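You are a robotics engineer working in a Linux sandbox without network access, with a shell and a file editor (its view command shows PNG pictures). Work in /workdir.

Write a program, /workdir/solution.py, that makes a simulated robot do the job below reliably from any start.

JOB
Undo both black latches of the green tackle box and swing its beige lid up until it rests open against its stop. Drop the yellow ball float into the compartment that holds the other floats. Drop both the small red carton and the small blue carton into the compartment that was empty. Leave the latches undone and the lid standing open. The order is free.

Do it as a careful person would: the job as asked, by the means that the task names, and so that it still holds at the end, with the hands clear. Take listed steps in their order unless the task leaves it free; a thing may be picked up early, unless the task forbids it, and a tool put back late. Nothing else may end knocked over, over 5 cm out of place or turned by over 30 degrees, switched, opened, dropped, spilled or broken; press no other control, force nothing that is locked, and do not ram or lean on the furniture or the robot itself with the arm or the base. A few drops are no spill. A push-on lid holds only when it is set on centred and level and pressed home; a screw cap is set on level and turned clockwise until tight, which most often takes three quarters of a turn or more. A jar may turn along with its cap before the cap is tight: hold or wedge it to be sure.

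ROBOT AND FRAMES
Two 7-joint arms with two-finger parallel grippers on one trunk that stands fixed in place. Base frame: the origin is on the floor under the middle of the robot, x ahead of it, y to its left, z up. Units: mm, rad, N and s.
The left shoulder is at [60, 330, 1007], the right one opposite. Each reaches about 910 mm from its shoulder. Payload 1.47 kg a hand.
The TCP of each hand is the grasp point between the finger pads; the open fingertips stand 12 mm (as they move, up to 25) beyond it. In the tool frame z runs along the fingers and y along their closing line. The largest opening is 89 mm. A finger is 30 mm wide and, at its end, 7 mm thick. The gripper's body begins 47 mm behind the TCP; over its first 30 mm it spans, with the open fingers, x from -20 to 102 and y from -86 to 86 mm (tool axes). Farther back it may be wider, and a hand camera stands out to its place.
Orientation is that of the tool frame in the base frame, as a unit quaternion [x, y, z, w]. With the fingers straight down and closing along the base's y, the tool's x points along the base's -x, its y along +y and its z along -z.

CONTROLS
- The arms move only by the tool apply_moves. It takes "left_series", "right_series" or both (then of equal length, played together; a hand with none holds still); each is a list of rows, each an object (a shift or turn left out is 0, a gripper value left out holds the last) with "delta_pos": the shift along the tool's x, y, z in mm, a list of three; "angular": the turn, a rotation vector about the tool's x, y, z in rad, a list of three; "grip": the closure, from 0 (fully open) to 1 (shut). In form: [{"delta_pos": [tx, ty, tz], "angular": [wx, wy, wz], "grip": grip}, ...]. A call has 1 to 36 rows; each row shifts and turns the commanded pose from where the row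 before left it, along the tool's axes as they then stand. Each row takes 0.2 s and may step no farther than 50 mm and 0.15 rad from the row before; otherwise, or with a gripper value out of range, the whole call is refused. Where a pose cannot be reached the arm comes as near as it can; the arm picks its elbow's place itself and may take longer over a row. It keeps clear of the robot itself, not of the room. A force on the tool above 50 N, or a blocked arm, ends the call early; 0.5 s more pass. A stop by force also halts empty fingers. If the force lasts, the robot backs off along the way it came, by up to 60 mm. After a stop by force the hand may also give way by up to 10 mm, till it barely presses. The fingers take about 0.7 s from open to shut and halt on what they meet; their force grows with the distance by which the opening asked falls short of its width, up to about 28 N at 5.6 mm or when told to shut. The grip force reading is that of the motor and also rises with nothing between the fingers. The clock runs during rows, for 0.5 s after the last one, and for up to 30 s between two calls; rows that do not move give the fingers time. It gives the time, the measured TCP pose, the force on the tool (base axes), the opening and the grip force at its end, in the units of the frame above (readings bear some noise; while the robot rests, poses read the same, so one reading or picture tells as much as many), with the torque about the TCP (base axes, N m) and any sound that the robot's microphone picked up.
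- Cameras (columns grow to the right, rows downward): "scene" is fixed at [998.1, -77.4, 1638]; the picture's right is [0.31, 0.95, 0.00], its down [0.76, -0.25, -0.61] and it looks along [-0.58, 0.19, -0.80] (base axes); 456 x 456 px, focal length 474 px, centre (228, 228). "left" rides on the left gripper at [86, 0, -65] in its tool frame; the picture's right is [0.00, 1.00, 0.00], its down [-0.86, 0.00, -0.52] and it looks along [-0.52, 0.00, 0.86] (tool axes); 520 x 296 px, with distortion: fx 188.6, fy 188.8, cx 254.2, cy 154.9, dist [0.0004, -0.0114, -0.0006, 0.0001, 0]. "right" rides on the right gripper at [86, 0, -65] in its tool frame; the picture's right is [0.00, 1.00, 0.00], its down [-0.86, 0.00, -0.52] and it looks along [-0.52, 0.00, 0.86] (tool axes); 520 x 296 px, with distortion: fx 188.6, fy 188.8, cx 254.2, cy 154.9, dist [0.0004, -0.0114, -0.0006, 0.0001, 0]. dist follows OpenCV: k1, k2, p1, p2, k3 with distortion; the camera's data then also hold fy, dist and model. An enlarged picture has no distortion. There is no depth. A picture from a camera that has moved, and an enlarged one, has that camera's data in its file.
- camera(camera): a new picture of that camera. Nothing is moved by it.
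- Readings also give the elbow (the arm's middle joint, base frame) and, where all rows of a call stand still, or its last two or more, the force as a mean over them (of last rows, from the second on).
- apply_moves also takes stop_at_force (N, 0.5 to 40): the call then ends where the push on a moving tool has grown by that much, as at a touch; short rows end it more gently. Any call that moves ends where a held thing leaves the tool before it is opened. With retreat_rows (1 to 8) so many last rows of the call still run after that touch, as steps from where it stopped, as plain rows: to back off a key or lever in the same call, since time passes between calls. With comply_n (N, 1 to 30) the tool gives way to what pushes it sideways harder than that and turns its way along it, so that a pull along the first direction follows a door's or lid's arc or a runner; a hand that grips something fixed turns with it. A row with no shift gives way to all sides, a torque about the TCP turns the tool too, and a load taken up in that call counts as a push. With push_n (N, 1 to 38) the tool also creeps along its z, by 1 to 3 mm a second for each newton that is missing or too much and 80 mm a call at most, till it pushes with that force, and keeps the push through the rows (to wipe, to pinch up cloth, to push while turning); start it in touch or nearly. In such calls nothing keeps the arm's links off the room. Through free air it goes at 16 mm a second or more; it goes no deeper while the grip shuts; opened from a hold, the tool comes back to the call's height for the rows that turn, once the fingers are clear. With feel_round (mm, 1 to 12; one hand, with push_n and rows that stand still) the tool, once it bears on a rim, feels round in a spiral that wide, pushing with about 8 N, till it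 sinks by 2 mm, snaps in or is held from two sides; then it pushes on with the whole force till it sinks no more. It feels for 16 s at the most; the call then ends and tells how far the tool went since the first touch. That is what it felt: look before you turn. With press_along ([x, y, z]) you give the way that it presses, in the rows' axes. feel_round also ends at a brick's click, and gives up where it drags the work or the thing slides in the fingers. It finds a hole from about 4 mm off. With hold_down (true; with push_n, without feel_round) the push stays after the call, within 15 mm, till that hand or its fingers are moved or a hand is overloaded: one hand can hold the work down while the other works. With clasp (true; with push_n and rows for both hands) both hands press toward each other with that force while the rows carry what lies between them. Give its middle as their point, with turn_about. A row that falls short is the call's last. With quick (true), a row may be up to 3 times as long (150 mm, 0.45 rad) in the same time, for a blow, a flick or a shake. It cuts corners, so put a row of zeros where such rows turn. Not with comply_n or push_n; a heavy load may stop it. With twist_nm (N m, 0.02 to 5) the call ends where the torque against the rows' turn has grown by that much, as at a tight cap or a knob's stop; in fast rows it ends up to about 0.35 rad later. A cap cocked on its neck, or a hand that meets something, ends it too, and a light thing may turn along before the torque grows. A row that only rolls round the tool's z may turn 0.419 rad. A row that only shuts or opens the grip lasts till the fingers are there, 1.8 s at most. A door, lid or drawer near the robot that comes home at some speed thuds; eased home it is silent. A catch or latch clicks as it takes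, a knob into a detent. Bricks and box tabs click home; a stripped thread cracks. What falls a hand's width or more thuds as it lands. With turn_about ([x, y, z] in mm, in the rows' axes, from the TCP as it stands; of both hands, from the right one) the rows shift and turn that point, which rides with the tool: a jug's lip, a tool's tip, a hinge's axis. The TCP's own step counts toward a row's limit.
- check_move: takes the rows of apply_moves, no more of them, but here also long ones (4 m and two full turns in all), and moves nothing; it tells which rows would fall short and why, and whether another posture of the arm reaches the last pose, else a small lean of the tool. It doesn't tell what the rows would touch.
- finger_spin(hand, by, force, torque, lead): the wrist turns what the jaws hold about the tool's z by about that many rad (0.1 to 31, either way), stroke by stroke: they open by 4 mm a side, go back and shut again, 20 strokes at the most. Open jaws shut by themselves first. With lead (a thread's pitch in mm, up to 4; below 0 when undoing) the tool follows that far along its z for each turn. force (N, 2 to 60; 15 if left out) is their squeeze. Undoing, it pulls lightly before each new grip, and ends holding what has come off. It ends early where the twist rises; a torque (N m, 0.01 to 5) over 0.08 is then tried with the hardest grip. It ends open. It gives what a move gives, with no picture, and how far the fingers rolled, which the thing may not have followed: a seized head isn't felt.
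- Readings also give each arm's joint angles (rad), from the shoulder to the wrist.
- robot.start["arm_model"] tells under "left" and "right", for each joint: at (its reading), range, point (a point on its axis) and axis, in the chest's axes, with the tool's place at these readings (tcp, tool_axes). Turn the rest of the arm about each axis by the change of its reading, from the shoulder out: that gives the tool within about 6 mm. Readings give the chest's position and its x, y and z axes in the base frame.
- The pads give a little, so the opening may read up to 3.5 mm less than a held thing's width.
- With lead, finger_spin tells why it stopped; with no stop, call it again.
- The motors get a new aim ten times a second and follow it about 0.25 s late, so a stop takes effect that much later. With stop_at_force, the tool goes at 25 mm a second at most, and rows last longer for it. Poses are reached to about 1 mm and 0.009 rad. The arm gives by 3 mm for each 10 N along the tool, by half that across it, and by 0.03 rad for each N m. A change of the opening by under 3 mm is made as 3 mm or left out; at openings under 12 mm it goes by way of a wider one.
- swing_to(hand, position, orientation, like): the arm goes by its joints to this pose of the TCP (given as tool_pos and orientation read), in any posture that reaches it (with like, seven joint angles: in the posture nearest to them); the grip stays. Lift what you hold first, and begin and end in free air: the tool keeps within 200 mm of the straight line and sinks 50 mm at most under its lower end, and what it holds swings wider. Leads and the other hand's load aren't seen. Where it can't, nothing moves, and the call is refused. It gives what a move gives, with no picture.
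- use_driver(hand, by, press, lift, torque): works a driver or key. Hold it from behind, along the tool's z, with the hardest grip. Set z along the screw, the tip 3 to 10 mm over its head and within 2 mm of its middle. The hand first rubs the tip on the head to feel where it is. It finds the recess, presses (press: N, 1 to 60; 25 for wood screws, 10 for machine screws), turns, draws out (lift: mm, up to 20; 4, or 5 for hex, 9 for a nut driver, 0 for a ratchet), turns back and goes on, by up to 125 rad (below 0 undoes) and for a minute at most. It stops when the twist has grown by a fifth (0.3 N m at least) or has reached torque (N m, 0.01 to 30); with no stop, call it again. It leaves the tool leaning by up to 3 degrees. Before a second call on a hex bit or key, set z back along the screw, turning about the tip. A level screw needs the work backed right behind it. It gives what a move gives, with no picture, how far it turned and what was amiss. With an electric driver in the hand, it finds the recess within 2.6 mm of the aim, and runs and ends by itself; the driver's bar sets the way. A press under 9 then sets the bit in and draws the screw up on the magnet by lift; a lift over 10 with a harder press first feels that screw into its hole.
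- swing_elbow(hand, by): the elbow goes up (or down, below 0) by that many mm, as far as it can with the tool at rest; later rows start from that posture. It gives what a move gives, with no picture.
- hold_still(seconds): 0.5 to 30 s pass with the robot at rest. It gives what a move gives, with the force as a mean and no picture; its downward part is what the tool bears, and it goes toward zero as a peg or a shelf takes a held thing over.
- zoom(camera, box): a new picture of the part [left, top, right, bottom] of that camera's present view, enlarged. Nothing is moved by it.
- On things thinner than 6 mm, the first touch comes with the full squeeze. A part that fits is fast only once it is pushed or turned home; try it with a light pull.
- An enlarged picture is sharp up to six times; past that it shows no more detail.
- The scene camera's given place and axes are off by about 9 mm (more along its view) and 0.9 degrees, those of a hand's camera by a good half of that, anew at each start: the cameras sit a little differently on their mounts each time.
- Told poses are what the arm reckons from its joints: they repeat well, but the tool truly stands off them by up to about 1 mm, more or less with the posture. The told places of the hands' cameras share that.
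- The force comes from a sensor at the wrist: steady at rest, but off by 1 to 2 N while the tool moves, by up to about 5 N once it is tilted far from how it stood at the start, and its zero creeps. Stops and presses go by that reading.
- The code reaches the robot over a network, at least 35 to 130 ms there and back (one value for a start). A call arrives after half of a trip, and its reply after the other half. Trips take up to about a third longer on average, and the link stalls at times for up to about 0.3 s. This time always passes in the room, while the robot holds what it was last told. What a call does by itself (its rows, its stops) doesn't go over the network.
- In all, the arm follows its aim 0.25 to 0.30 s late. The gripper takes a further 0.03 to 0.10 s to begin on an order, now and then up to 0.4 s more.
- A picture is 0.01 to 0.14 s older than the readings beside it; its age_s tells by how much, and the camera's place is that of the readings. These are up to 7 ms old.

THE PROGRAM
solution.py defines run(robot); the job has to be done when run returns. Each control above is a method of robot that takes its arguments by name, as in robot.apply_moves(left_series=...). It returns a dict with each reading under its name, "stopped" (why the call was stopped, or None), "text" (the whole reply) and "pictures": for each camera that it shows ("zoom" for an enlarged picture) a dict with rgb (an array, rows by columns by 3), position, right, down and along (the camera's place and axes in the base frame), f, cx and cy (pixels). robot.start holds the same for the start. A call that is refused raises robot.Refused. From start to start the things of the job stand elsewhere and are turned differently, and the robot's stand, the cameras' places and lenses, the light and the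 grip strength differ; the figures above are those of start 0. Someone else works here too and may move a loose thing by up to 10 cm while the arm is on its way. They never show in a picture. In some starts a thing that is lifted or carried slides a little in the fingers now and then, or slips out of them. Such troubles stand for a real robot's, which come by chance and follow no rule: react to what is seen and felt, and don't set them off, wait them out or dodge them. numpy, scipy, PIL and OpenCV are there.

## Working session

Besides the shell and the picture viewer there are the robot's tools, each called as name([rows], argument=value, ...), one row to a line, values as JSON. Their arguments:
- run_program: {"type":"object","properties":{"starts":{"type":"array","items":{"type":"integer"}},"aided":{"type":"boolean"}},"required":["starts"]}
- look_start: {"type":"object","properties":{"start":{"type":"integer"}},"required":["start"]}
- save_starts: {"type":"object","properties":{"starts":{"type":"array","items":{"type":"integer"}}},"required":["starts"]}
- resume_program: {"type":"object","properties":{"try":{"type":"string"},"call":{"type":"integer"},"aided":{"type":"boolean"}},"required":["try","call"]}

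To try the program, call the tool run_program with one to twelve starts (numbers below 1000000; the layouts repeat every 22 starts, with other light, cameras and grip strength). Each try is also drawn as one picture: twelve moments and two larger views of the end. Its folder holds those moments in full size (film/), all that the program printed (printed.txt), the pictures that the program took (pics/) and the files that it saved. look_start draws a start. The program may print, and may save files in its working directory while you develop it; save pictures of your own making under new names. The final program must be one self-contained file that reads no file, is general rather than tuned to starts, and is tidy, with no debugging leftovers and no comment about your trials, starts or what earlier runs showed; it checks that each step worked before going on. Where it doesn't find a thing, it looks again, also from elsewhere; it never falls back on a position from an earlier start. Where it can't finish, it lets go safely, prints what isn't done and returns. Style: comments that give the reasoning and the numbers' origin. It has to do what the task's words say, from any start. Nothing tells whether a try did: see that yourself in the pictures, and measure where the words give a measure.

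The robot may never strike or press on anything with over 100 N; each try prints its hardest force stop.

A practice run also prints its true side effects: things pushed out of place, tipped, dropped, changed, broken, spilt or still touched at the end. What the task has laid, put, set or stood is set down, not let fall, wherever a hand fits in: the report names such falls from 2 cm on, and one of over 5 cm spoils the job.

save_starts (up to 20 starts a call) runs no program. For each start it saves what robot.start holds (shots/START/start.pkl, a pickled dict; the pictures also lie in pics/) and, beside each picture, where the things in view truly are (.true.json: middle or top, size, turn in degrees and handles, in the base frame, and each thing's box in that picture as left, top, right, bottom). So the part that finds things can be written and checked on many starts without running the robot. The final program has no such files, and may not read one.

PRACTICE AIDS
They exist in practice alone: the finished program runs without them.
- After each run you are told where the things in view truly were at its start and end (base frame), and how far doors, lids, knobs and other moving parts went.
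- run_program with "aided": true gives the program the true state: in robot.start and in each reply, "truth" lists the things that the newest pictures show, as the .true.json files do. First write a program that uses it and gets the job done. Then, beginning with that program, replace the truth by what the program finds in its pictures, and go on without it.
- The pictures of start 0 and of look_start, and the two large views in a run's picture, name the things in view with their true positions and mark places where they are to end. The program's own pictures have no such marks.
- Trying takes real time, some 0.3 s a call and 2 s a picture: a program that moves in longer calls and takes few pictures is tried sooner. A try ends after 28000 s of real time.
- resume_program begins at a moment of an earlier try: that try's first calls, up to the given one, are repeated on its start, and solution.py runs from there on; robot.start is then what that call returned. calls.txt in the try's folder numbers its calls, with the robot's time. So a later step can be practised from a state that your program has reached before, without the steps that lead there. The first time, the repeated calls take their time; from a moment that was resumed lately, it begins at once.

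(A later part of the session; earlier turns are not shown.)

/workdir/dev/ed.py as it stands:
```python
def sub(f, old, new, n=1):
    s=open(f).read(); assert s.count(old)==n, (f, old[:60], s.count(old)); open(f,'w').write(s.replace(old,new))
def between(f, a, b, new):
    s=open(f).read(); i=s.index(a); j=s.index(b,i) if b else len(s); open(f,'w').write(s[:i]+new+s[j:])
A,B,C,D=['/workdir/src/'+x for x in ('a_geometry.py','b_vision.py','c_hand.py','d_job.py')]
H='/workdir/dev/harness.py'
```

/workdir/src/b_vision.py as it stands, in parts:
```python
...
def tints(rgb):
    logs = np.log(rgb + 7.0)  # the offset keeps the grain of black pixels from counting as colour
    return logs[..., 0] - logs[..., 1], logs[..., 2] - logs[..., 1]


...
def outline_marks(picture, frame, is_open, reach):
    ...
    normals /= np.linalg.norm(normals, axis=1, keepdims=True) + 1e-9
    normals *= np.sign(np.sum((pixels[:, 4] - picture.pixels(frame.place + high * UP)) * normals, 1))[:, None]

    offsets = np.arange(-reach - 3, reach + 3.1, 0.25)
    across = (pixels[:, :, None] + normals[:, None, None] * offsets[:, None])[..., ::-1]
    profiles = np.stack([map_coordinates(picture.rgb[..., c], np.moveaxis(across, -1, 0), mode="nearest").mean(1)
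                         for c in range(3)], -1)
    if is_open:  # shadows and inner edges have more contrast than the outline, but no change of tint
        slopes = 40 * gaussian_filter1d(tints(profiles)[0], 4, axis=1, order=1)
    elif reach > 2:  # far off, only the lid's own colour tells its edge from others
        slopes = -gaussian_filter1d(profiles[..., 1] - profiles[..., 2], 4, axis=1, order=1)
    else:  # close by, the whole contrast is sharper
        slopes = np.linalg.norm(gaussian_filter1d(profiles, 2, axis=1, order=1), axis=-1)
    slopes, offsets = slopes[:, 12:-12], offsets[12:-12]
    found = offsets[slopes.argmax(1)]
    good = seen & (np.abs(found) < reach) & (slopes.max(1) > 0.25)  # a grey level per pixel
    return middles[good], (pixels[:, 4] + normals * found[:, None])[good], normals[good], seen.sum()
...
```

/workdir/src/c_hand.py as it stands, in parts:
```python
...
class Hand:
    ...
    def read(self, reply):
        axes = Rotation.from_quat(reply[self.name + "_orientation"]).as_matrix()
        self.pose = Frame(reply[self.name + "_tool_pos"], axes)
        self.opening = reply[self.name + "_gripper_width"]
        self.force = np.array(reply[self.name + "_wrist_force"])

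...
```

```bash
cd /workdir && sed -n 1,300p src/d_job.py
```

```text
# ------------------------------------------------------------------------------------- the job

SURE, LIKELY = 0.86, 0.6  # matches: a clear view of the right thing scores about 0.95
HOLD_DOWN = 30.0  # the box slides at under 3 N, a latch takes up to ten times that
LATCH_UNDONE = 60.0  # a latch clears the lid from about 20 degrees on
LID_OPEN = LID_STOP - 8  # a picture gives the lid's angle to about 4 degrees
TRIES = 6


def standing(solid):
    """A ball, to a hand that comes from above, is a round-topped post with a stem."""
    if not solid.radius:
        return [solid]
    return [Solid(solid.frame.shifted(-10 * UP), (0, 0, 10), solid.radius + 0.5),
            Solid(solid.frame.shifted(solid.radius * UP), (0, 0, BALL_STEM - 4), 4)]


def apart(solid, other):
    """How far the corners of one estimate of a thing lie from those of another."""
    if solid.radius:
        return np.linalg.norm(solid.frame.place - other.frame.place)
    return np.linalg.norm(solid.corners()[:, None] - other.corners(), axis=-1).min(1).max()


class Job:
    def __init__(self, robot):
        self.robot = robot
        self.hands = {1: Hand(robot, "left"), -1: Hand(robot, "right")}
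        self.scene_eye = Eye(robot.start["pictures"]["scene"])
        self.box = None
        self.floats = []  # the solids of the floats that were in the box
        self.things = [Thing("yellow float", yellow, BALL), Thing("blue carton", carton_blue, CARTON),
                       Thing("red carton", carton_red, CARTON)]
        self.bays = {}  # the compartment that each thing is to go into

    # ---- getting about

    def space(self, but=None):
        solids = self.floats + [thing.solid for thing in self.things if thing is not but and thing.solid]
        return Space(self.box.frame, self.box.solids() + [part for solid in solids for part in standing(solid)])

    def route(self, hand, goal, opening=None):
        """The lowest way to a pose that is clear and in reach, or None."""
        space, frame = self.space(), self.box.frame
        points = np.concatenate([hand.points(opening), hand.points()])

        def aloft(pose, height, limit):
            x, y, z = frame.into(pose.place)
            return Frame(frame.out((min(x, limit), y, max(z, height))), pose.axes)

        # If the straight way is blocked: higher, and drawn back from the open lid.
        ways = [[goal]] + [[aloft(hand.aim, height, np.inf), aloft(hand.aim, height, limit),
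                            aloft(goal, height, limit), aloft(goal, height, np.inf), goal]
                           for height in (0, 150, 220, 300) for limit in (np.inf, -20, -80)]
        for way in ways:
            gaps = space.gap(np.array([pose.out(points) for pose in hand.steps(way, 12, 6)]))
            if gaps.min() > min(12, gaps[0], gaps[-1]) - 1.5 and hand.reaches(*way):
                return way
        return None

    def follow(self, hand, way, opening=None):
        """Each leg is a call of its own, as the arm would cut the corners between them."""
        for pose in way:
            if np.linalg.norm(pose.place - hand.aim.place) > 0.5 or pose is way[-1]:
                hand.move(pose, opening=opening)

    def travel(self, hand, goal, opening=None):
        way = self.route(hand, goal, opening)
        if way is None:
            raise Trouble(f"the {hand.name} hand has no clear way")
        self.follow(hand, way, opening)

    def park(self, hand):
        if np.linalg.norm(hand.pose.place - hand.rest.place) > 20:
            self.travel(hand, hand.rest)

    def look(self, hand, target, distance, spin=0.0, lean=(0.0, 0.0), opening=FULL_OPENING, others=()):
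        """A picture of a target, leaning farther out if the view asked for is out of reach."""
        space = self.space()
        spin = hand.side * max(hand.side * (spin + self.box.frame.heading()), hand.least_spin(target) + 15)
        for more in (0, 8, 16, 24, 32):
            pose = hand.viewpoint(target, distance, spin, lean + more * hand.outward(target))
            if hand.may_reach(pose.place, pose.axes) and space.gap(pose.out(hand.points(opening))) > 12:
                way = self.route(hand, pose, opening)
                if way is not None:
                    self.follow(hand, way, opening)
                    return hand.photo(others)
        raise Trouble(f"the {hand.name} hand cannot get a view")

    def near_hand(self, point):
        """The hand on a point's side, with the other one out of the way."""
        side = 1 if point[1] > 0 else -1
        self.park(self.hands[-side])
        return self.hands[side]

    # ---- finding the box

    def find_box(self):
        """Find the shut box roughly from afar, then calibrate both hand cameras on its lid."""
        pictures = [Picture(self.robot.start["pictures"][hand.name], hand.eye, hand.solids()[:10])
                    for hand in self.hands.values()]
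        for ahead in (460, 540, 380):
            frame = search_box(pictures, range(660, 881, 20), False)  # any height of a work table
            for hand in self.hands.values():
                hand.unfold()
            if frame is not None:
                self.box = Box(frame)
                views = [picture for hand in self.hands.values() for picture in self.lid_views(hand)]
                frame = search_box(views, frame.place[2] + np.arange(-60, 61, 10), False)
                if frame is not None and self.calibrate(views, frame):
                    for picture in pictures + views:
                        self.note_things(picture, self.things)
                    return
            for hand in self.hands.values():
                hand.move(Frame((ahead, 180 * hand.side, hand.rest.place[2]), DOWN))
            pictures = [hand.photo() for hand in self.hands.values()]
        raise Trouble("the tackle box was not found")

    def lid_views(self, hand):
        """Three views with the hand spun and leant differently: fewer leave the height open."""
        self.park(self.hands[-hand.side])
        target = self.box.frame.out((-10, 0, LID_TOP))
        return [self.look(hand, target, distance, spin * hand.side, (ahead, aside * hand.side))
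                for distance, spin, ahead, aside in ((270, 0, 25, 0), (310, 75, -9, -34), (300, 170, 42, 0))]

    def calibrate(self, views, guess):
        frame = fit_box(views, guess, False, calibrate=True)
        eyes = [hand.eye for hand in self.hands.values()]
        # Mounts are off by about 6 mm each way; four times that means that edges were mistaken.
        good = frame is not None and all(np.abs(eye.mount[:3]).max() < 24 for eye in eyes)
        for eye in eyes:
            if good:
                eye.doubt = 3.0
            else:
                eye.mount = np.zeros(6)
        if good:
            self.box.frame = frame
        return good

    def move_box(self, frame):
        """Note a new place of the box and of what lies in it."""
        shift = frame @ self.box.frame.inverse()
        self.floats = [solid.within(shift) for solid in self.floats]
        for thing in self.things:
            if thing.solid and self.box.bay_at(thing.solid.frame.place) is not None:
                thing.solid = thing.solid.within(shift)
        self.box.frame = frame

    def measure_box(self, picture):
        """Bring the box's place, lid and latches up to date. Returns whether it was seen."""
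        box = self.box
        was_open = box.lid > 45
        for is_open, anew in product((was_open, not was_open), (False, True)):
            guess = search_box([picture], [box.frame.place[2]], is_open) if anew else box.frame
            frame = guess and fit_box([picture], guess, is_open)
            if frame:
                self.move_box(frame)
                box.lid = lid_angle(picture, box) if is_open else 0.0
                box.latches = {side: latch_angle(picture, box, side) for side in box.latches}
                return True
        return False

    def inspect_box(self, hand, aside=0.0, opening=FULL_OPENING, others=()):
        """Look at the box from the front, which shows the latches and the lid, shut or open."""
        for distance, lean in ((280, 18), (360, 8), (340, 30)):
            target = self.box.frame.out((-25, aside, RIM))
            if self.measure_box(self.look(hand, target, distance, 0, lean * hand.outward(target), opening, others)):
                return
        raise Trouble("the tackle box is no longer to be seen")

    def box_in_place(self, hand):
        """Whether the other hand, from its rest, still sees the open box where it was."""
        frame = fit_box([self.hands[-hand.side].photo(hand.solids())], self.box.frame, True)
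        return frame is not None and np.linalg.norm(frame.place - self.box.frame.place) < 8  # 3 pixels

    # ---- opening the box

    def open_box(self):
        box = self.box
        self.inspect_box(self.near_hand(box.frame.place))
        for _ in range(TRIES + 4):
            shut = [side for side, angle in box.latches.items() if angle < LATCH_UNDONE]
            try:
                if box.lid > 80:
                    self.push_lid()
                    if box.lid > LID_OPEN:
                        return
                elif shut and box.lid < 5:
                    self.undo_latch(shut[0])
                else:
                    self.raise_lid()
            except Trouble as trouble:
                print(f"trying again, since {trouble}")
                self.inspect_box(self.near_hand(box.frame.place))
        raise Trouble("the box would not open")

    def undo_latch(self, side):
        """The far hand pins the box down by its lid while the near hand pulls the latch off."""
        hook, holder = self.hands[side], self.hands[-side]
        self.park(hook)
        # Shut fingertips press behind the latch; the hand leans back to its own side to leave room.
        axes = self.box.frame.axes @ tool_axes(-200 * side, (14, 38 * side))
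        press = Frame(self.box.frame.out((30, side * (LATCH_Y - 40), LID_TOP + 5)), axes).backed(tip_length(0))
        self.travel(holder, press.shifted(50 * UP), opening=0)
        try:
            holder.move(press.shifted(10 * UP))
            if not holder.move(press.shifted(-10 * UP), touch=TOUCH):
                raise Trouble("the lid was not under the hand")
            holder.send([{}] * 6, push_n=HOLD_DOWN, hold_down=True, press_along=(axes.T @ -UP).tolist())
            holder.aim = holder.pose
            for pull in range(3):
                self.inspect_box(hook, 50 * side, 0, holder.solids())
                if self.box.latches[side] >= LATCH_UNDONE or pull == 2:
                    break
                self.pull_latch(hook, side, lower=0.7 * pull)
        finally:
            holder.move(holder.aim.shifted(70 * UP))  # up to 30 of that only takes the push off
        self.park(holder)
        self.inspect_box(hook)

    def pull_latch(self, hand, side, lower):
        """Drag the shut fingertips over the lid against the latch's cap, then fold it down."""
        axes = self.box.frame.axes @ tool_axes(0, (15, 0))

        def corner_at(x, z):  # the tips' lowest corner, 15 to the side of their middle
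            point = self.box.frame.out((x, side * LATCH_Y, z))
            return Frame(point - 15 * axes[:, 0], axes).backed(tip_length(0))

        self.travel(hand, corner_at(-60, LID_TOP + 30), opening=0)
        try:
            hand.move(corner_at(-60, LID_TOP + 7))
            if not hand.move(corner_at(-60, LID_TOP - 10), touch=2.0):
                raise Trouble("the lid was not under the hand")
            # The cap stands only 5 above the lid, so the height is taken from the touch.
            lid = LID_TOP + hand.pose.place[2] - corner_at(-60, LID_TOP).place[2]
            height = lid + 0.5 - lower
            hand.move(corner_at(-64, height), corner_at(-113, height), step=4, touch=38)
            if hand.pose.place[0] < corner_at(-108, height).place[0]:
                hand.move(corner_at(-128, lid - 16), step=4, touch=10)  # the cap's edge at its stop
        finally:
            hand.move(hand.aim.shifted(60 * UP))

    def raise_lid(self):
        """Pinch the lid's tab by its sides, on which it can pivot, and carry it round the hinge."""
        box = self.box
        hand = self.near_hand(box.frame.place)

        def pinch(angle):
            # The pads stay within about 45 degrees of the tab, else their corners meet the lid.
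            axes = box.frame.axes @ tool_axes(0, (45 - 0.3 * max(0, angle - 60), 0))
            # The arc shrinks by 2.5: too wide an arc would lift the light box and let it slide.
            reach = TAB_REACH - 2.5 * (angle - start) / 90
            return Frame(box.hinge(angle).out((-reach, 0, 5)), axes).backed(tip_length(TAB_WIDTH))

        start, upright = box.lid, LID_STOP - 7  # past its balance, short of the stop, where the box would tip
        arc = [pinch(angle) for angle in np.linspace(start, upright, 22)]
        self.travel(hand, arc[0].backed(45), opening=TAB_WIDTH + 18)
        if not hand.reaches(*arc[::3]):
            raise Trouble("the lid's arc is out of reach")
        try:
            hand.move(arc[0].backed(25))
            if hand.move(arc[0], touch=TOUCH):
                raise Trouble("the fingers met something beside the tab")
            hand.grip(TAB_WIDTH - 4)
            if abs(hand.opening - TAB_WIDTH) > 2.5:
                raise Trouble("the tab was missed")
            box.lid = upright
            hand.move(*arc[1:], touch=25)
        finally:
            hand.grip(TAB_WIDTH + 18)
            hand.move(hand.aim.backed(60))
        self.inspect_box(hand)

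    def push_lid(self):
        """Ease the upright lid against its stop with the shut fingertips."""
        box = self.box
        hand = self.near_hand(box.frame.place)
        axes = box.frame.axes @ tool_axes(0, (45, 0))

        def corner_at(angle):  # the tips' foremost corner on the lid's inner face
            return Frame(box.hinge(angle).out((-150, 0, 0)) + 15 * axes[:, 0], axes).backed(tip_length(0))

        ready = corner_at(box.lid - 12)
        self.travel(hand, ready, opening=0)
        hand.move(corner_at(LID_STOP + 1.2), touch=10)  # 3 mm more cover the error of the box's place
        box.lid = LID_STOP
        hand.move(ready, step=8)
        self.inspect_box(hand)

    # ---- sorting the things in

    def read_bays(self):
        """Tell the floats' compartment and the empty one."""
        hand = self.near_hand(self.box.frame.place)
        for aside in (0, 40, -40):
            picture = self.look(hand, self.box.frame.out((0, aside, 20)), 280, 0, (4, 0))
            self.move_box(fit_box([picture], self.box.frame, True) or self.box.frame)
            contents = {bay: bay_contents(picture, self.box, bay) for bay in BAYS}
            with_floats = max(BAYS, key=lambda bay: len(contents[bay][0]))
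            empty, next_emptiest, _ = sorted(BAYS, key=lambda bay: contents[bay][1])
```

```bash
cd /workdir && sed -n 300,560p src/d_job.py; cat dev/harness.py; cat dev/build.sh; cat dev/sum.py
```

```text
            empty, next_emptiest, _ = sorted(BAYS, key=lambda bay: contents[bay][1])
            # A few sinkers already cover a tenth of a floor.
            if contents[with_floats][0] and contents[empty][1] < 0.4 * contents[next_emptiest][1]:
                self.floats = [solid for floats, _ in contents.values() for solid in floats]
                self.bays = {thing: with_floats if thing.shapes is BALL else empty for thing in self.things}
                return
        raise Trouble("the compartments could not be told apart")

    def sighted(self, picture, thing):
        """Sightings of a thing, without the red floats that would pass for the red carton."""
        return [(match, solid) for match, solid in sightings(picture, thing, self.box) if match > LIKELY
                and all(np.linalg.norm(solid.frame.place - other.frame.place) > 20 for other in self.floats)]

    def note_things(self, picture, things):
        for thing in things:
            for match, solid in self.sighted(picture, thing)[:1]:
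                if match > min(thing.match, SURE):
                    thing.solid, thing.match = solid, match

    def leads(self, thing):
        """Places worth a close look: where it was last seen, then what wider looks turn up."""
        if thing.solid:
            yield thing.solid.frame.place
        spots = [self.box.frame.out((x, y, 0)) for x, y in ((-70, 0), (-50, -300), (-50, 300), (40, -420), (40, 420))]
        last = thing.solid.frame.place if thing.solid else spots[0]
        for spot in sorted(spots, key=lambda spot: np.linalg.norm(spot - last)):
            try:
                picture = self.look(self.near_hand(spot), spot, 360)
            except Trouble:
                continue
            yield from (solid.frame.place for _, solid in self.sighted(picture, thing)[:2])
        for hand in self.hands.values():
            self.park(hand)
        picture = Picture(self.robot.camera(camera="scene")["pictures"]["scene"], self.scene_eye)
        yield from (solid.frame.place for _, solid in self.sighted(picture, thing)[:2])

    def locate(self, thing, hand=None):
        """Measure how a thing lies now, from close by and, if that is unclear, from other sides."""
        for place in self.leads(thing):
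            fits = []
            for spin, lean in ((0, 3), (0, 14), (80, 10), (0, 28)):
                hand = hand or self.near_hand(place)
                try:
                    picture = self.look(hand, place, 240, spin * hand.side, lean * hand.outward(place))
                except Trouble:
                    hand = None
                    continue
                self.note_things(picture, [other for other in self.things if other is not thing])
                seen = self.sighted(picture, thing)
                if not seen:
                    break
                match, solid = max(seen, key=lambda fit: fit[0] - np.linalg.norm(fit[1].frame.place - place) / 1500)
                if np.linalg.norm(solid.frame.place - place) < 70:  # else it is seen too slantwise
                    fits.append((match, solid))
                    if match > SURE:
                        break
                place, hand = solid.frame.place, None
            match, solid = max(fits, key=lambda fit: fit[0], default=(0.0, None))
            # A thing that leans on another matches less well; then three views have to show it.
            if match > SURE or len(fits) > 2:
                thing.solid, thing.match = solid, match
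                return
            hand = None
        thing.solid, thing.match = None, 0.0
        raise Trouble(f"the {thing.name} was not found")

    def is_stowed(self, thing):
        return thing.solid is not None and self.box.bay_at(thing.solid.frame.place) == self.bays.get(thing, "none")

    def stow(self, thing):
        hand = None
        for _ in range(TRIES):
            self.locate(thing, hand)
            if self.is_stowed(thing):
                return
            hand, grasp = self.choose_grasp(thing)
            try:
                self.pick(hand, thing, grasp)
                self.put(hand, thing, grasp)
            except Trouble as trouble:
                print(f"trying the {thing.name} again, since {trouble}")
                hand = None
        self.locate(thing, hand)

    def above(self, pose, load):
        """The pose over this one at which a load clears the rim."""
        lowest = load.within(pose).surface(6)[:, 2].min()
        return pose.shifted((self.box.frame.place[2] + CARRY_RISE - lowest) * UP)

    def choose_landing(self, hand, thing, load, width, space, before=()):
        bay = self.bays[thing]
        more = any(self.bays[other] == bay and not self.is_stowed(other) for other in self.things if other is not thing)
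        for pose in islice(landings(hand, load, width, self.box, bay, space, more), 4):
            if hand.reaches(*before, self.above(pose, load), pose):
                return pose
        return None

    def choose_grasp(self, thing):
        """A hand and a grip with which the thing can be both picked up and set down."""
        space = self.space(but=thing)
        near = 1 if thing.solid.frame.place[1] > 0 else -1
        for hand in (self.hands[near], self.hands[-near]):
            self.park(self.hands[-hand.side])
            for grasp in islice(grasps(hand, thing.solid, self.box, space), 12):
                way = [grasp.ready, grasp.pose, *grasp.way_out]
                load = thing.solid.within(grasp.pose.inverse())
                if hand.reaches(*way) and self.choose_landing(hand, thing, load, grasp.width, space, way):
                    return hand, grasp
        raise Trouble(f"no grip on the {thing.name} is clear and in reach")

    def look_again(self, hand, thing):
        """Check that nobody has moved a thing. Returns the little that this nearer view corrects."""
        solid, match = fit_thing(hand.photo(), thing, thing.solid.frame.place, self.box)
        if match < 0.3 or (match > SURE and apart(solid, thing.solid) > 7):
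            raise Trouble("it no longer lies where it was seen")
        return solid.frame.place - thing.solid.frame.place if match > SURE else np.zeros(3)

    def pick(self, hand, thing, grasp):
        self.travel(hand, grasp.ready, opening=grasp.opening)
        correction = self.look_again(hand, thing)
        grasp.shift(correction)
        thing.solid = thing.solid.within(Frame(correction))
        try:
            hand.move(grasp.pose.backed(45))
            hand.move(grasp.pose, touch=TOUCH)
            if np.linalg.norm(hand.pose.place - grasp.pose.place) > 4:
                raise Trouble("the fingers met something on the way down")
            self.look_again(hand, thing)
            hand.grip(grasp.width - SQUEEZE)
            if not hand.pinches(grasp.width):
                hand.grip(grasp.opening)
                raise Trouble("the grip missed it")
        except Trouble:
            hand.move(grasp.ready)
            raise
        hand.load = thing.solid.within(hand.pose.inverse())

    def put(self, hand, thing, grasp):
        """Set the thing that the hand holds down in its compartment or, failing that, put it back."""
        thing.solid = None
        try:
            self.carry_in(hand, thing, grasp)
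        except Trouble as trouble:
            if not isinstance(trouble, Dropped):
                self.take_back(hand, grasp)
            raise
        finally:
            self.release(hand, thing, grasp.width + RELEASE)

    def carry_in(self, hand, thing, grasp):
        for pose in grasp.way_out:
            hand.move(pose, step=25)
        landing, inspected = None, False
        for _ in range(TRIES):
            if not hand.pinches(grasp.width):
                raise Dropped("it is no longer between the fingers")
            # The thing may have slid in the fingers, and someone may have moved the box.
            load, match = fit_load(hand.photo(), thing, hand.pose, hand.load)
            if match < SURE:
                load = hand.load
            changed = landing is None or apart(load, hand.load) > 5
            if not changed and not inspected and not self.box_in_place(hand):
                self.inspect_box(hand, opening=None)
                changed = inspected = True
            if changed:
                hand.load = load
                landing = self.choose_landing(hand, thing, load, grasp.width, self.space())
                if landing is None:
                    break
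                self.travel(hand, self.above(landing, load))
            elif self.lower(hand, landing):
                return
            else:
                hand.move(self.above(landing, hand.load))
                landing = None
        raise Trouble("it could not be set down in the box")

    def take_back(self, hand, grasp):
        """Lower a load to where it came from or, if there is no way there, straight down."""
        way = self.route(hand, grasp.way_out[-1])
        if way is None:
            down = [hand.aim.shifted((grasp.pose.place[2] - hand.aim.place[2]) * UP)]
        else:
            self.follow(hand, way)
            down = grasp.way_out[-2::-1] + [grasp.pose]
        for pose in down:
            if hand.move(pose, touch=TOUCH):
                return

    def lower(self, hand, landing):
        """Returns whether the load got down to the floor, or within 15 mm of it."""
        hand.move(landing, touch=TOUCH)
        lowest = hand.load.within(hand.pose).surface(6)[:, 2].min() - self.box.frame.place[2] - FLOOR
        return lowest < 15 or np.linalg.norm(hand.pose.place - landing.place) < 3

    def release(self, hand, thing, opening):
        """Open, note where the thing should now lie, and rise over the rim."""
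        load, hand.load = hand.load.within(hand.pose), None
        x, y, _ = load.frame.place
        height = self.box.ground_at(load.frame.place) + load.half[2] + load.radius
        thing.solid = Solid(level(x, y, height, load.frame.heading()), load.half, load.radius)
        hand.grip(opening)
        lowest = hand.pose.out(hand.points(opening))[:, 2].min()
        hand.move(hand.aim.shifted(max(0, self.box.frame.place[2] + CARRY_RISE - lowest) * UP), step=25)

    # ---- the whole

    def do(self):
        self.find_box()
        self.open_box()
        self.read_bays()
        for _ in range(2):
            for thing in self.things:
                try:
                    if not self.is_stowed(thing):
                        self.stow(thing)
                except Trouble as trouble:
                    print(f"going on, though {trouble}")
            self.review()
            if not self.undone():
                return
            if self.box.lid <= LID_OPEN:
                self.open_box()

    def review(self):
        """A last look at the box and, one by one, at whatever that does not show in its place."""
        hand = self.near_hand(self.box.frame.place)
        self.inspect_box(hand)
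        picture = self.look(hand, self.box.frame.out((0, -50, 20)), 280, 0, (4, 0))
        for thing in filter(self.is_stowed, self.things):
            if not any(self.box.bay_at(solid.frame.place) == self.bays[thing] for _, solid in self.sighted(picture, thing)):
                with suppress(Trouble):
                    self.locate(thing)

    def undone(self):
        if self.box is None:
            return ["everything"]
        steps = [(f"undoing the {self.hands[side].name} latch", angle >= LATCH_UNDONE)
                 for side, angle in self.box.latches.items()]
        steps += [("opening the lid", self.box.lid > LID_OPEN)]
        steps += [(f"putting in the {thing.name}", self.is_stowed(thing)) for thing in self.things]
        return [name for name, done in steps if not done]

    def withdraw(self):
        """Take the hands clear; each step has already let go of what it held."""
        for hand in self.hands.values() if self.box else ():
            with suppress(Trouble, self.robot.Refused):
                if self.route(hand, hand.rest) is None:
                    hand.move(hand.aim.backed(80))
                self.park(hand)


def run(robot):
    job = Job(robot)
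    try:
        job.do()
    except (Trouble, robot.Refused) as trouble:
        print(f"giving up, since {trouble}")
    job.withdraw()
    undone = job.undone()
    print("not done: " + ", ".join(undone) if undone else "all done")


# ===== practice harness (never part of the final file) =====
import pickle, traceback, time
np.set_printoptions(precision=1, suppress=True, linewidth=200)
LOG = open('log.txt', 'w'); STATE = {'truth': {}, 't': 0, 'pics': [], 'n': 0}
def log(*a):
    LOG.write('%5.0f #%d ' % (STATE['t'], STATE['n']) + ' '.join(str(x) for x in a) + '\n'); LOG.flush()
class Spy:
    def __init__(s, r): s._r = r; s.start = r.start; s.Refused = r.Refused
    def __getattr__(s, k):
        f = getattr(s._r, k)
        def g(**kw):
            STATE['n'] += 1
            r = f(**kw); STATE['t'] = r.get('time_s') or STATE['t']
            if r.get('truth'):
                STATE['truth'] = r['truth']
            if k == 'apply_moves':
                h = 'left' if 'left_series' in kw else 'right'
                extra = [l[:110] for l in r['text'].split('\n') if not l.startswith(('left', 'right', 'chest', 'time'))]
                log('  mv', h[0], len(kw[h + '_series']), r[h + '_tool_pos'], 'F', r[h + '_wrist_force'], 'w', r[h + '_gripper_width'], r[h + '_grip_force'], extra or '')
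            if k == 'check_move' and 'every row is in' not in r['text']: log('  CHECK', r['text'][:200])
            return r
        return g
def tr(name): return [t for t in STATE['truth'] if t['name'] == name]
NAMES = {'yellow float': 'fishing float', 'blue carton': 'carton of swivels', 'red carton': 'carton of snaps'}
def err(thing, solid):
    c = tr(NAMES.get(thing.name, 'fishing float'))
    if not c or solid is None: return '?'
    t = min(c, key=lambda t: np.linalg.norm(solid.frame.place - t['centre']))
    return 'err %s yaw %.0f tilt %s' % (solid.frame.place - t['centre'] + (0, 0, 3 * (solid.radius > 0)), 0 if solid.radius else (solid.frame.heading() - t['yaw'] + 90) % 180 - 90, t.get('tilt'))
def wrap(owner, name, after=None, before=None):
    f = owner[name] if isinstance(owner, dict) else getattr(owner, name)
    def g(*a, **k):
        if before: before(*a, **k)
        r = f(*a, **k)
        if after: after(r, *a, **k)
        return r
    if isinstance(owner, dict): owner[name] = g
    else: setattr(owner, name, g)
def _box(r, job, pic):
    b = job.box; T = {t['name']: t for t in STATE['truth']}
    log('BOX', r, b.frame.place, '%.1f' % b.frame.heading(), 'lid', b.lid, 'latch', [int(v) for v in b.latches.values()], '| true', [T[k].get('now') for k in ('tackle box lid', 'left tackle box latch', 'right tackle box latch') if k in T],
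        'hinge err', b.hinge(0).place - T['tackle box lid']['pivot'] if 'tackle box lid' in T else '')
wrap(Job, 'measure_box', _box)
wrap(Job, 'calibrate', lambda r, j, v, g: log('CAL', r, g.place, j.box.frame.place, [h.eye.mount for h in j.hands.values()]))
wrap(globals(), 'bay_contents', lambda r, p, b, bay: log('BAY', bay, '%.3f' % r[1], [err(Thing('', 0, 0), s) for s in r[0]]))
wrap(Job, 'sighted', lambda r, j, p, t: log('  seen', t.name, [('%.2f' % m, s.frame.place.round().tolist(), int(s.half[2])) for m, s in r], err(t, r[0][1]) if r else ''))
wrap(Job, 'locate', lambda r, j, t, *a: log('LOCATED', t.name, t.solid.frame.place, '%.2f' % t.match, err(t, t.solid), 'bay', j.box.bay_at(t.solid.frame.place)))
wrap(Job, 'choose_grasp', lambda r, j, t: log('GRASP', r[0].name, r[1].pose.place, r[0].attitude(r[1].pose.axes), r[1].width, r[1].opening, len(r[1].way_out)))
wrap(Job, 'choose_landing', lambda r, j, h, t, load, *a: log('LANDING', r and (j.box.frame.into(load.within(r).frame.place), h.attitude(r.axes))))
wrap(globals(), 'fit_load', lambda r, p, t, pose, load: log('LOAD %.2f' % r[1], r[0].frame.place - load.frame.place, 'apart %.1f' % apart(r[0], load), err(t, r[0].within(pose))))
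_fit = fit_thing
def fit_thing(p, t, point, box):
    import sys
    r = _fit(p, t, point, box)
    if sys._getframe(1).f_code.co_name == 'look_again': log('PRE %.2f' % r[1], r[0] and '%.1f' % apart(r[0], t.solid), err(t, r[0]))
    return r
for n in ('undo_latch', 'pull_latch', 'raise_lid', 'push_lid', 'review', 'take_back', 'read_bays', 'stow', 'pick', 'put', 'lower', 'release'):
    wrap(Job, n, before=lambda *a, n=n, **k: log('>>', n))
_fb = fit_box
def fit_box(ps, guess, *a, **k):
    import sys
    r = _fb(ps, guess, *a, **k)
    if sys._getframe(1).f_code.co_name == 'box_in_place': log('BOXCHECK', r and (r.place - guess.place, round(r.heading() - guess.heading(), 1)))
    return r
def _keep(r, hand, *a):
    STATE['pics'].append(dict(n=STATE['n'], hand=hand.name, rgb=(r.rgb * r.eye.white).round().astype(np.uint8), told=(r.told.place, r.told.axes), focal=r.focal, centre=r.centre, dist=r.dist,
                              pose=(hand.pose.place, hand.pose.axes), opening=hand.opening, mount=r.eye.mount.copy(), white=r.eye.white, truth=STATE['truth'],
                              box=JOB[0].box and (JOB[0].box.frame.place, JOB[0].box.frame.axes, JOB[0].box.lid, dict(JOB[0].box.latches))))
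wrap(Hand, 'photo', _keep)
JOB = []
wrap(Job, '__init__', lambda r, j, robot: JOB.append(j))
_print = print
def print(*a): log('PRINT', *a); _print(*a)
_run = run
def run(robot):
    STATE['truth'] = robot.start.get('truth') or []
    try: _run(Spy(robot))
    except BaseException: log(traceback.format_exc()); _print(traceback.format_exc()[-600:])
    pickle.dump(STATE['pics'], open('pics.pkl', 'wb'))
#!/bin/sh
# build.sh [final]
cd /workdir
if [ "$1" = final ]; then cat src/*.py > solution.py; else cat src/*.py dev/harness.py $1 > solution.py; fi
python3 -c "import ast;ast.parse(open('solution.py').read())" && wc -l solution.py
import sys,re,glob
for d in sorted(sum((glob.glob(f'/workdir/runs/{a}_*') for a in sys.argv[1:]),[])):
    L=open(d+'/log.txt').read().split('\n')
    g=lambda k:[l for l in L if k in l]
    box=[re.search(r'\[ *([\d.-]+) +([\d.-]+)',l).groups() for l in g('BOX True')]
    lid=[l for i,l in enumerate(L) if ' 21 [' in l and 'w 60' in l or ' 21 [' in l and 'w 59' in l]
    print('==',d.split('/')[-1],L[-2][:12],'box',box[:1],box[-1:],'pulls',len(g('>> pull_latch')),'raise',len(g('>> raise')),'push',len(g('>> push_lid')),'picks',len(g('>> pick')),'boxfalse',len(g('BOX False')),'chk',len(g('CHECK '))-len(g('BOXCHECK')),'bc None',len(g('BOXCHECK None')),'/',len(g('BOXCHECK')),[re.search(r'F \[.*?\]',l).group() for l in lid])
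    print('    bays',[l.split()[4] for l in g(' BAY ')],'loc',[re.search(r'\] ([01]\.\d\d)',l).group(1) for l in g('LOCATED')],'load',[l.split()[3] for l in g(' LOAD ')])
    for l in g('PRINT'):
        if 'all done' not in l: print('   ',l[:200])
    if g('Traceback'): print('\n'.join(L[-6:]))
```

```bash
cd /workdir && python3 - <<'E'
exec(open('dev/ed.py').read())
sub(B,"slopes = 40 * gaussian_filter1d(tints(profiles)[0], 4, axis=1, order=1)","slopes = -gaussian_filter1d(profiles[..., 1] - profiles[..., 0], 4, axis=1, order=1)")
E
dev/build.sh
```

```text
1560 solution.py
```

run_program(starts=[11,21,5,6,7,8], aided=true)

```text
start 11: the program ran to its end; ended at 321 s after 221 calls; force stops 0; side effects: none; picture: runs/023_start11/film.png
truly, at the start (base frame, mm): left tackle box latch middle [561.0, 145.0, 823.0], turned to -0.0 degrees (shut 0.0, open 80.0); right tackle box latch middle [561.0, -45.0, 823.0], turned to -0.0 degrees (shut 0.0, open 80.0); tackle box lid middle [649.0, 50.0, 827.0], turned to -0.0 degrees (shut 0.0, open 104.0); fishing float middle [583.0, -272.0, 778.0], turned -92.0 degrees; carton of swivels middle [502.0, -399.0, 770.0], turned -68.0 degrees; carton of snaps middle [501.0, 132.0, 770.0], turned 129.0 degrees
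truly, at the end (base frame, mm): left tackle box latch middle [548.0, 142.0, 807.0], turned to 80.0 degrees (shut 0.0, open 80.0); right tackle box latch middle [553.0, -48.0, 807.0], turned to 80.0 degrees (shut 0.0, open 80.0); tackle box lid middle [772.0, 53.0, 906.0], turned to 104.0 degrees (shut 0.0, open 104.0); fishing float middle [659.0, 24.0, 782.0], turned -88.0 degrees; tackle box float compartment top [659.0, 49.0, 764.0], turned -88.0 degrees; carton of swivels middle [701.0, -58.0, 774.0], turned -88.0 degrees; tackle box flasher compartment top [662.0, -53.0, 764.0], turned -88.0 degrees; carton of snaps middle [635.0, -30.0, 774.0], turned 179.0 degrees; small lead sinker middle [594.0, 158.0, 770.0], turned -91.0 degrees; small lead sinker middle [624.0, 150.0, 770.0], turned -98.0 degrees
truly, parts that move: left tackle box latch turns from 0 (shut) to 80 (open) degrees: -0 at the start, -0 to 80 on the way, 80 at the end; right tackle box latch turns from 0 (shut) to 80 (open) degrees: -0 at the start, -0 to 80 on the way, 80 at the end; tackle box lid turns from 0 (shut) to 104 (open) degrees: -0 at the start, -0 to 104 on the way, 104 at the end
all done

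start 21: the program ran to its end; ended at 332 s after 222 calls; force stops 0; side effects: none; picture: runs/023_start21/film.png
truly, at the start (base frame, mm): left tackle box latch middle [561.0, 145.0, 823.0], turned to -0.0 degrees (shut 0.0, open 80.0); right tackle box latch middle [561.0, -45.0, 823.0], turned to -0.0 degrees (shut 0.0, open 80.0); tackle box lid middle [649.0, 50.0, 827.0], turned to -0.0 degrees (shut 0.0, open 104.0); fishing float middle [569.0, -290.0, 778.0], turned 144.0 degrees; carton of swivels middle [596.0, -356.0, 770.0], turned 135.0 degrees; carton of snaps middle [506.0, 124.0, 770.0], turned -93.0 degrees
truly, at the end (base frame, mm): left tackle box latch middle [546.0, 145.0, 807.0], turned to 80.0 degrees (shut 0.0, open 80.0); right tackle box latch middle [545.0, -45.0, 807.0], turned to 80.0 degrees (shut 0.0, open 80.0); tackle box lid middle [767.0, 49.0, 906.0], turned to 104.0 degrees (shut 0.0, open 104.0); fishing float middle [656.0, 21.0, 782.0], turned 143.0 degrees; tackle box float compartment top [654.0, 49.0, 764.0], turned -90.0 degrees; carton of swivels middle [695.0, -60.0, 774.0], turned 90.0 degrees; tackle box flasher compartment top [654.0, -53.0, 764.0], turned -90.0 degrees; carton of snaps middle [631.0, -49.0, 774.0], turned 151.0 degrees; small lead sinker middle [593.0, 159.0, 770.0], turned -93.0 degrees; small lead sinker middle [622.0, 151.0, 770.0], turned -99.0 degrees
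truly, parts that move: left tackle box latch turns from 0 (shut) to 80 (open) degrees: -0 at the start, -0 to 80 on the way, 80 at the end; right tackle box latch turns from 0 (shut) to 80 (open) degrees: -0 at the start, -0 to 80 on the way, 80 at the end; tackle box lid turns from 0 (shut) to 104 (open) degrees: -0 at the start, -0 to 104 on the way, 104 at the end
all done

start 5: the program ran to its end; ended at 600 s after 464 calls; force stops 0; side effects: none; picture: runs/023_start5/film.png
truly, at the start (base frame, mm): left tackle box latch middle [561.0, 195.0, 823.0], turned to -0.0 degrees (shut 0.0, open 80.0); right tackle box latch middle [561.0, 5.0, 823.0], turned to -0.0 degrees (shut 0.0, open 80.0); tackle box lid middle [649.0, 100.0, 827.0], turned to -0.0 degrees (shut 0.0, open 104.0); fishing float middle [519.0, -265.0, 778.0], turned -127.0 degrees; carton of swivels middle [683.0, -183.0, 770.0], turned -128.0 degrees; carton of snaps middle [682.0, 403.0, 770.0], turned 14.0 degrees
truly, at the end (base frame, mm): left tackle box latch middle [551.0, 186.0, 807.0], turned to 80.0 degrees (shut 0.0, open 80.0); right tackle box latch middle [554.0, -4.0, 807.0], turned to 80.0 degrees (shut 0.0, open 80.0); tackle box lid middle [774.0, 95.0, 906.0], turned to 104.0 degrees (shut 0.0, open 104.0); fishing float middle [519.0, -265.0, 778.0], turned -126.0 degrees; tackle box float compartment top [661.0, 92.0, 764.0], turned -89.0 degrees; carton of swivels middle [701.0, -17.0, 774.0], turned -89.0 degrees; tackle box flasher compartment top [663.0, -10.0, 764.0], turned -89.0 degrees; carton of snaps middle [636.0, -21.0, 774.0], turned 92.0 degrees; small lead sinker middle [597.0, 201.0, 770.0], turned -91.0 degrees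; small lead sinker middle [627.0, 193.0, 770.0], turned -98.0 degrees; medium lead sinker middle [658.0, 201.0, 772.0], turned -79.0 degrees
truly, parts that move: left tackle box latch turns from 0 (shut) to 80 (open) degrees: -0 at the start, -0 to 80 on the way, 80 at the end; right tackle box latch turns from 0 (shut) to 80 (open) degrees: -0 at the start, -0 to 80 on the way, 80 at the end; tackle box lid turns from 0 (shut) to 104 (open) degrees: -0 at the start, -0 to 104 on the way, 104 at the end
trying the yellow float again, since it could not be set down in the box
trying the yellow float again, since it could not be set down in the box
trying the yellow float again, since it could not be set down in the box
trying the yellow float again, since it could not be set down in the box
trying the yellow float again, since it could not be set down in the box
trying the yellow float again, since it could not be set down in the box
trying the yellow float again, since it could not be set down in the box
trying the yellow float again, since it could not be set down in the box
trying the yellow float again, since it could not be set down in the box
trying the yellow float again, since it could not be set down in the box
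trying the yellow float again, since it could not be set down in the box
trying the yellow float again, since it could not be set down in the box
not done: undoing the right latch, putting in the yellow float

start 6: the program ran to its end; ended at 353 s after 249 calls; force stops 0; side effects: none; picture: runs/023_start6/film.png
truly, at the start (base frame, mm): left tackle box latch middle [561.0, 145.0, 823.0], turned to -0.0 degrees (shut 0.0, open 80.0); right tackle box latch middle [561.0, -45.0, 823.0], turned to -0.0 degrees (shut 0.0, open 80.0); tackle box lid middle [649.0, 50.0, 827.0], turned to -0.0 degrees (shut 0.0, open 104.0); fishing float middle [653.0, -150.0, 778.0], turned -31.0 degrees; carton of swivels middle [516.0, -303.0, 770.0], turned -146.0 degrees; carton of snaps middle [690.0, 333.0, 770.0], turned -112.0 degrees
truly, at the end (base frame, mm): left tackle box latch middle [552.0, 140.0, 807.0], turned to 80.0 degrees (shut 0.0, open 80.0); right tackle box latch middle [558.0, -50.0, 807.0], turned to 80.0 degrees (shut 0.0, open 80.0); tackle box lid middle [776.0, 52.0, 906.0], turned to 104.0 degrees (shut 0.0, open 104.0); fishing float middle [672.0, 20.0, 782.0], turned -16.0 degrees; tackle box float compartment top [664.0, 47.0, 764.0], turned -88.0 degrees; carton of swivels middle [707.0, -57.0, 774.0], turned -87.0 degrees; tackle box flasher compartment top [667.0, -54.0, 764.0], turned -88.0 degrees; carton of snaps middle [647.0, -59.0, 774.0], turned -88.0 degrees; small lead sinker middle [598.0, 156.0, 770.0], turned -91.0 degrees; small lead sinker middle [628.0, 148.0, 770.0], turned -97.0 degrees
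truly, parts that move: left tackle box latch turns from 0 (shut) to 80 (open) degrees: -0 at the start, -0 to 80 on the way, 80 at the end; right tackle box latch turns from 0 (shut) to 80 (open) degrees: -0 at the start, -0 to 80 on the way, 80 at the end; tackle box lid turns from 0 (shut) to 104 (open) degrees: -0 at the start, -0 to 104 on the way, 104 at the end
all done

start 7: the program ran to its end; ended at 369 s after 315 calls; force stops 0; side effects: none; picture: runs/023_start7/film.png
truly, at the start (base frame, mm): left tackle box latch middle [561.0, 145.0, 823.0], turned to -0.0 degrees (shut 0.0, open 80.0); right tackle box latch middle [561.0, -45.0, 823.0], turned to -0.0 degrees (shut 0.0, open 80.0); tackle box lid middle [649.0, 50.0, 827.0], turned to -0.0 degrees (shut 0.0, open 104.0); fishing float middle [711.0, -298.0, 778.0], turned 127.0 degrees; carton of swivels middle [505.0, -473.0, 770.0], turned -35.0 degrees; carton of snaps middle [718.0, 316.0, 770.0], turned 63.0 degrees
truly, at the end (base frame, mm): left tackle box latch middle [549.0, 140.0, 807.0], turned to 80.0 degrees (shut 0.0, open 80.0); right tackle box latch middle [549.0, -50.0, 807.0], turned to 80.0 degrees (shut 0.0, open 80.0); tackle box lid middle [770.0, 45.0, 906.0], turned to 104.0 degrees (shut 0.0, open 104.0); fishing float middle [662.0, 16.0, 782.0], turned 125.0 degrees; tackle box float compartment top [657.0, 44.0, 764.0], turned -90.0 degrees; carton of swivels middle [696.0, -65.0, 774.0], turned -91.0 degrees; tackle box flasher compartment top [657.0, -58.0, 764.0], turned -90.0 degrees; carton of snaps middle [645.0, -36.0, 774.0], turned 0.0 degrees; small lead sinker middle [595.0, 154.0, 770.0], turned -92.0 degrees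; small lead sinker middle [624.0, 146.0, 770.0], turned -99.0 degrees
truly, parts that move: left tackle box latch turns from 0 (shut) to 80 (open) degrees: -0 at the start, -0 to 80 on the way, 80 at the end; right tackle box latch turns from 0 (shut) to 80 (open) degrees: -0 at the start, -0 to 80 on the way, 80 at the end; tackle box lid turns from 0 (shut) to 104 (open) degrees: -0 at the start, -0 to 104 on the way, 104 at the end
trying the red carton again, since it is no longer between the fingers
trying the red carton again, since it could not be set down in the box
all done

start 8: the program ran to its end; ended at 351 s after 290 calls; force stops 0; side effects: none; picture: runs/023_start8/film.png
truly, at the start (base frame, mm): left tackle box latch middle [561.0, 145.0, 823.0], turned to -0.0 degrees (shut 0.0, open 80.0); right tackle box latch middle [561.0, -45.0, 823.0], turned to -0.0 degrees (shut 0.0, open 80.0); tackle box lid middle [649.0, 50.0, 827.0], turned to -0.0 degrees (shut 0.0, open 104.0); fishing float middle [657.0, -166.0, 778.0], turned -91.0 degrees; carton of swivels middle [615.0, -438.0, 770.0], turned -110.0 degrees; carton of snaps middle [627.0, 344.0, 770.0], turned 40.0 degrees
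truly, at the end (base frame, mm): left tackle box latch middle [551.0, 138.0, 807.0], turned to 80.0 degrees (shut 0.0, open 80.0); right tackle box latch middle [563.0, -52.0, 807.0], turned to 80.0 degrees (shut 0.0, open 80.0); tackle box lid middle [777.0, 57.0, 906.0], turned to 104.0 degrees (shut 0.0, open 104.0); fishing float middle [666.0, 17.0, 782.0], turned -53.0 degrees; tackle box float compartment top [665.0, 49.0, 764.0], turned -86.0 degrees; carton of swivels middle [712.0, -60.0, 774.0], turned -86.0 degrees; tackle box flasher compartment top [671.0, -53.0, 764.0], turned -86.0 degrees; carton of snaps middle [652.0, -57.0, 774.0], turned 64.0 degrees; small lead sinker middle [596.0, 155.0, 770.0], turned -89.0 degrees; small lead sinker middle [626.0, 148.0, 770.0], turned -96.0 degrees
truly, parts that move: left tackle box latch turns from 0 (shut) to 80 (open) degrees: -0 at the start, -0 to 80 on the way, 80 at the end; right tackle box latch turns from 0 (shut) to 80 (open) degrees: -0 at the start, -0 to 80 on the way, 80 at the end; tackle box lid turns from 0 (shut) to 104 (open) degrees: -0 at the start, -0 to 104 on the way, 104 at the end
trying the yellow float again, since it could not be set down in the box
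all done
```

```bash
cd /workdir; python3 dev/sum.py 023 | grep -v "could not be set" | cut -c1-330; grep -h BOXCHECK runs/023_start{11,21,6,7}/log.txt | head -14
```

```text
== 023_start11   320 #221 P box [('650.4', '51.6')] [('660.5', '51.3')] pulls 2 raise 1 push 1 picks 3 boxfalse 0 chk 18 bc None 0 / 3 ['F [0.3, 2.2, 4.1]']
    bays ['0.000', '0.327', '0.106'] loc ['0.94', '0.78', '0.90', '0.91', '0.92', '0.89'] load ['0.91', '0.89', '0.89', '0.80', '0.87', '0.91']
== 023_start21   332 #222 P box [('651.3', '50.7')] [('656.8', '50.4')] pulls 2 raise 1 push 1 picks 3 boxfalse 0 chk 19 bc None 0 / 3 ['F [0.4, -1.8, 4.9]']
    bays ['0.000', '0.341', '0.100'] loc ['0.94', '0.81', '0.90', '0.91', '0.93', '0.95'] load ['0.91', '0.93', '0.80', '0.89', '0.86', '0.88']
== 023_start5   600 #464 P box [('650.8', '99.1')] [('663.2', '90.9')] pulls 2 raise 1 push 1 picks 14 boxfalse 0 chk 48 bc None 0 / 2 ['F [0.2, -1.7, 4.6]']
    bays ['0.000', '0.366', '0.141'] loc ['0.94', '0.94', '0.95', '0.94', '0.95', '0.94', '0.95', '0.89', '0.93', '0.94', '0.89', '0.94', '0.94', '0.95', '0.95', '0.95', '0.94', '0.94'] load ['0.88', '0.87', '0.87', '0.87', '0.89', '0.86', '0.91', '0.92', '0.92', '0.92', '0.94', '0.88', '0.87', '0.87', '0.87', '0.88', '0.88']
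      600 #464 PRINT not done: undoing the right latch, putting in the yellow float
== 023_start6   352 #249 P box [('650.6', '50.2')] [('666.', '49.9')] pulls 2 raise 1 push 1 picks 3 boxfalse 0 chk 30 bc None 0 / 3 ['F [-1.5, -2.3, 6.9]']
    bays ['0.000', '0.343', '0.107'] loc ['0.96', '0.83', '0.87', '0.90', '0.97', '0.93'] load ['0.94', '0.87', '0.91', '0.90', '0.81', '0.80', '0.89', '0.89']
== 023_start7   368 #315 P box [('650.9', '50.5')] [('659.1', '45.2')] pulls 2 raise 1 push 1 picks 5 boxfalse 0 chk 56 bc None 0 / 3 ['F [0.1, -0.4, 4.0]']
    bays ['0.000', '0.329', '0.100'] loc ['0.92', '0.79', '0.94', '0.94', '0.96', '0.96', '0.95', '0.90'] load ['0.89', '0.87', '0.88', '0.77', '0.93', '0.93', '0.87', '0.88', '0.89', '0.93']
      288 #208 PRINT trying the red carton again, since it is no longer between the fingers
== 023_start8   351 #290 P box [('650.4', '49.6')] [('666.7', '50.4')] pulls 2 raise 1 push 1 picks 4 boxfalse 0 chk 56 bc None 0 / 3 ['F [-0.2, 0.6, 6.5]']
    bays ['0.000', '0.325', '0.069'] loc ['0.96', '0.95', '0.86', '0.89', '0.92', '0.96', '0.90'] load ['0.91', '0.89', '0.89', '0.92', '0.93', '0.93', '0.91', '0.90']
  207 #127 BOXCHECK (array([ 6.7, -0.2,  0. ]), np.float64(-0.2))
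  265 #178 BOXCHECK (array([5.6, 0.8, 0. ]), np.float64(-0.5))
  299 #205 BOXCHECK (array([3.1, 3.1, 0. ]), np.float64(-1.1))
  210 #128 BOXCHECK (array([ 6.5, -1.5,  0. ]), np.float64(-0.0))
  268 #179 BOXCHECK (array([ 6.9, -1.2,  0. ]), np.float64(0.3))
  309 #206 BOXCHECK (array([2.7, 4.6, 0. ]), np.float64(0.4))
  212 #138 BOXCHECK (array([11.2, -3.3,  0. ]), np.float64(1.7))
  285 #199 BOXCHECK (array([ 10.2, -17.8,   0. ]), np.float64(0.4))
  330 #233 BOXCHECK (array([4.4, 6.3, 0. ]), np.float64(-0.7))
  195 #126 BOXCHECK (array([  8.6, -20.3,   0. ]), np.float64(0.7))
  260 #185 BOXCHECK (array([ 6.6, -4. ,  0. ]), np.float64(0.9))
  336 #262 BOXCHECK (array([6. , 5.8, 0. ]), np.float64(0.3))
```

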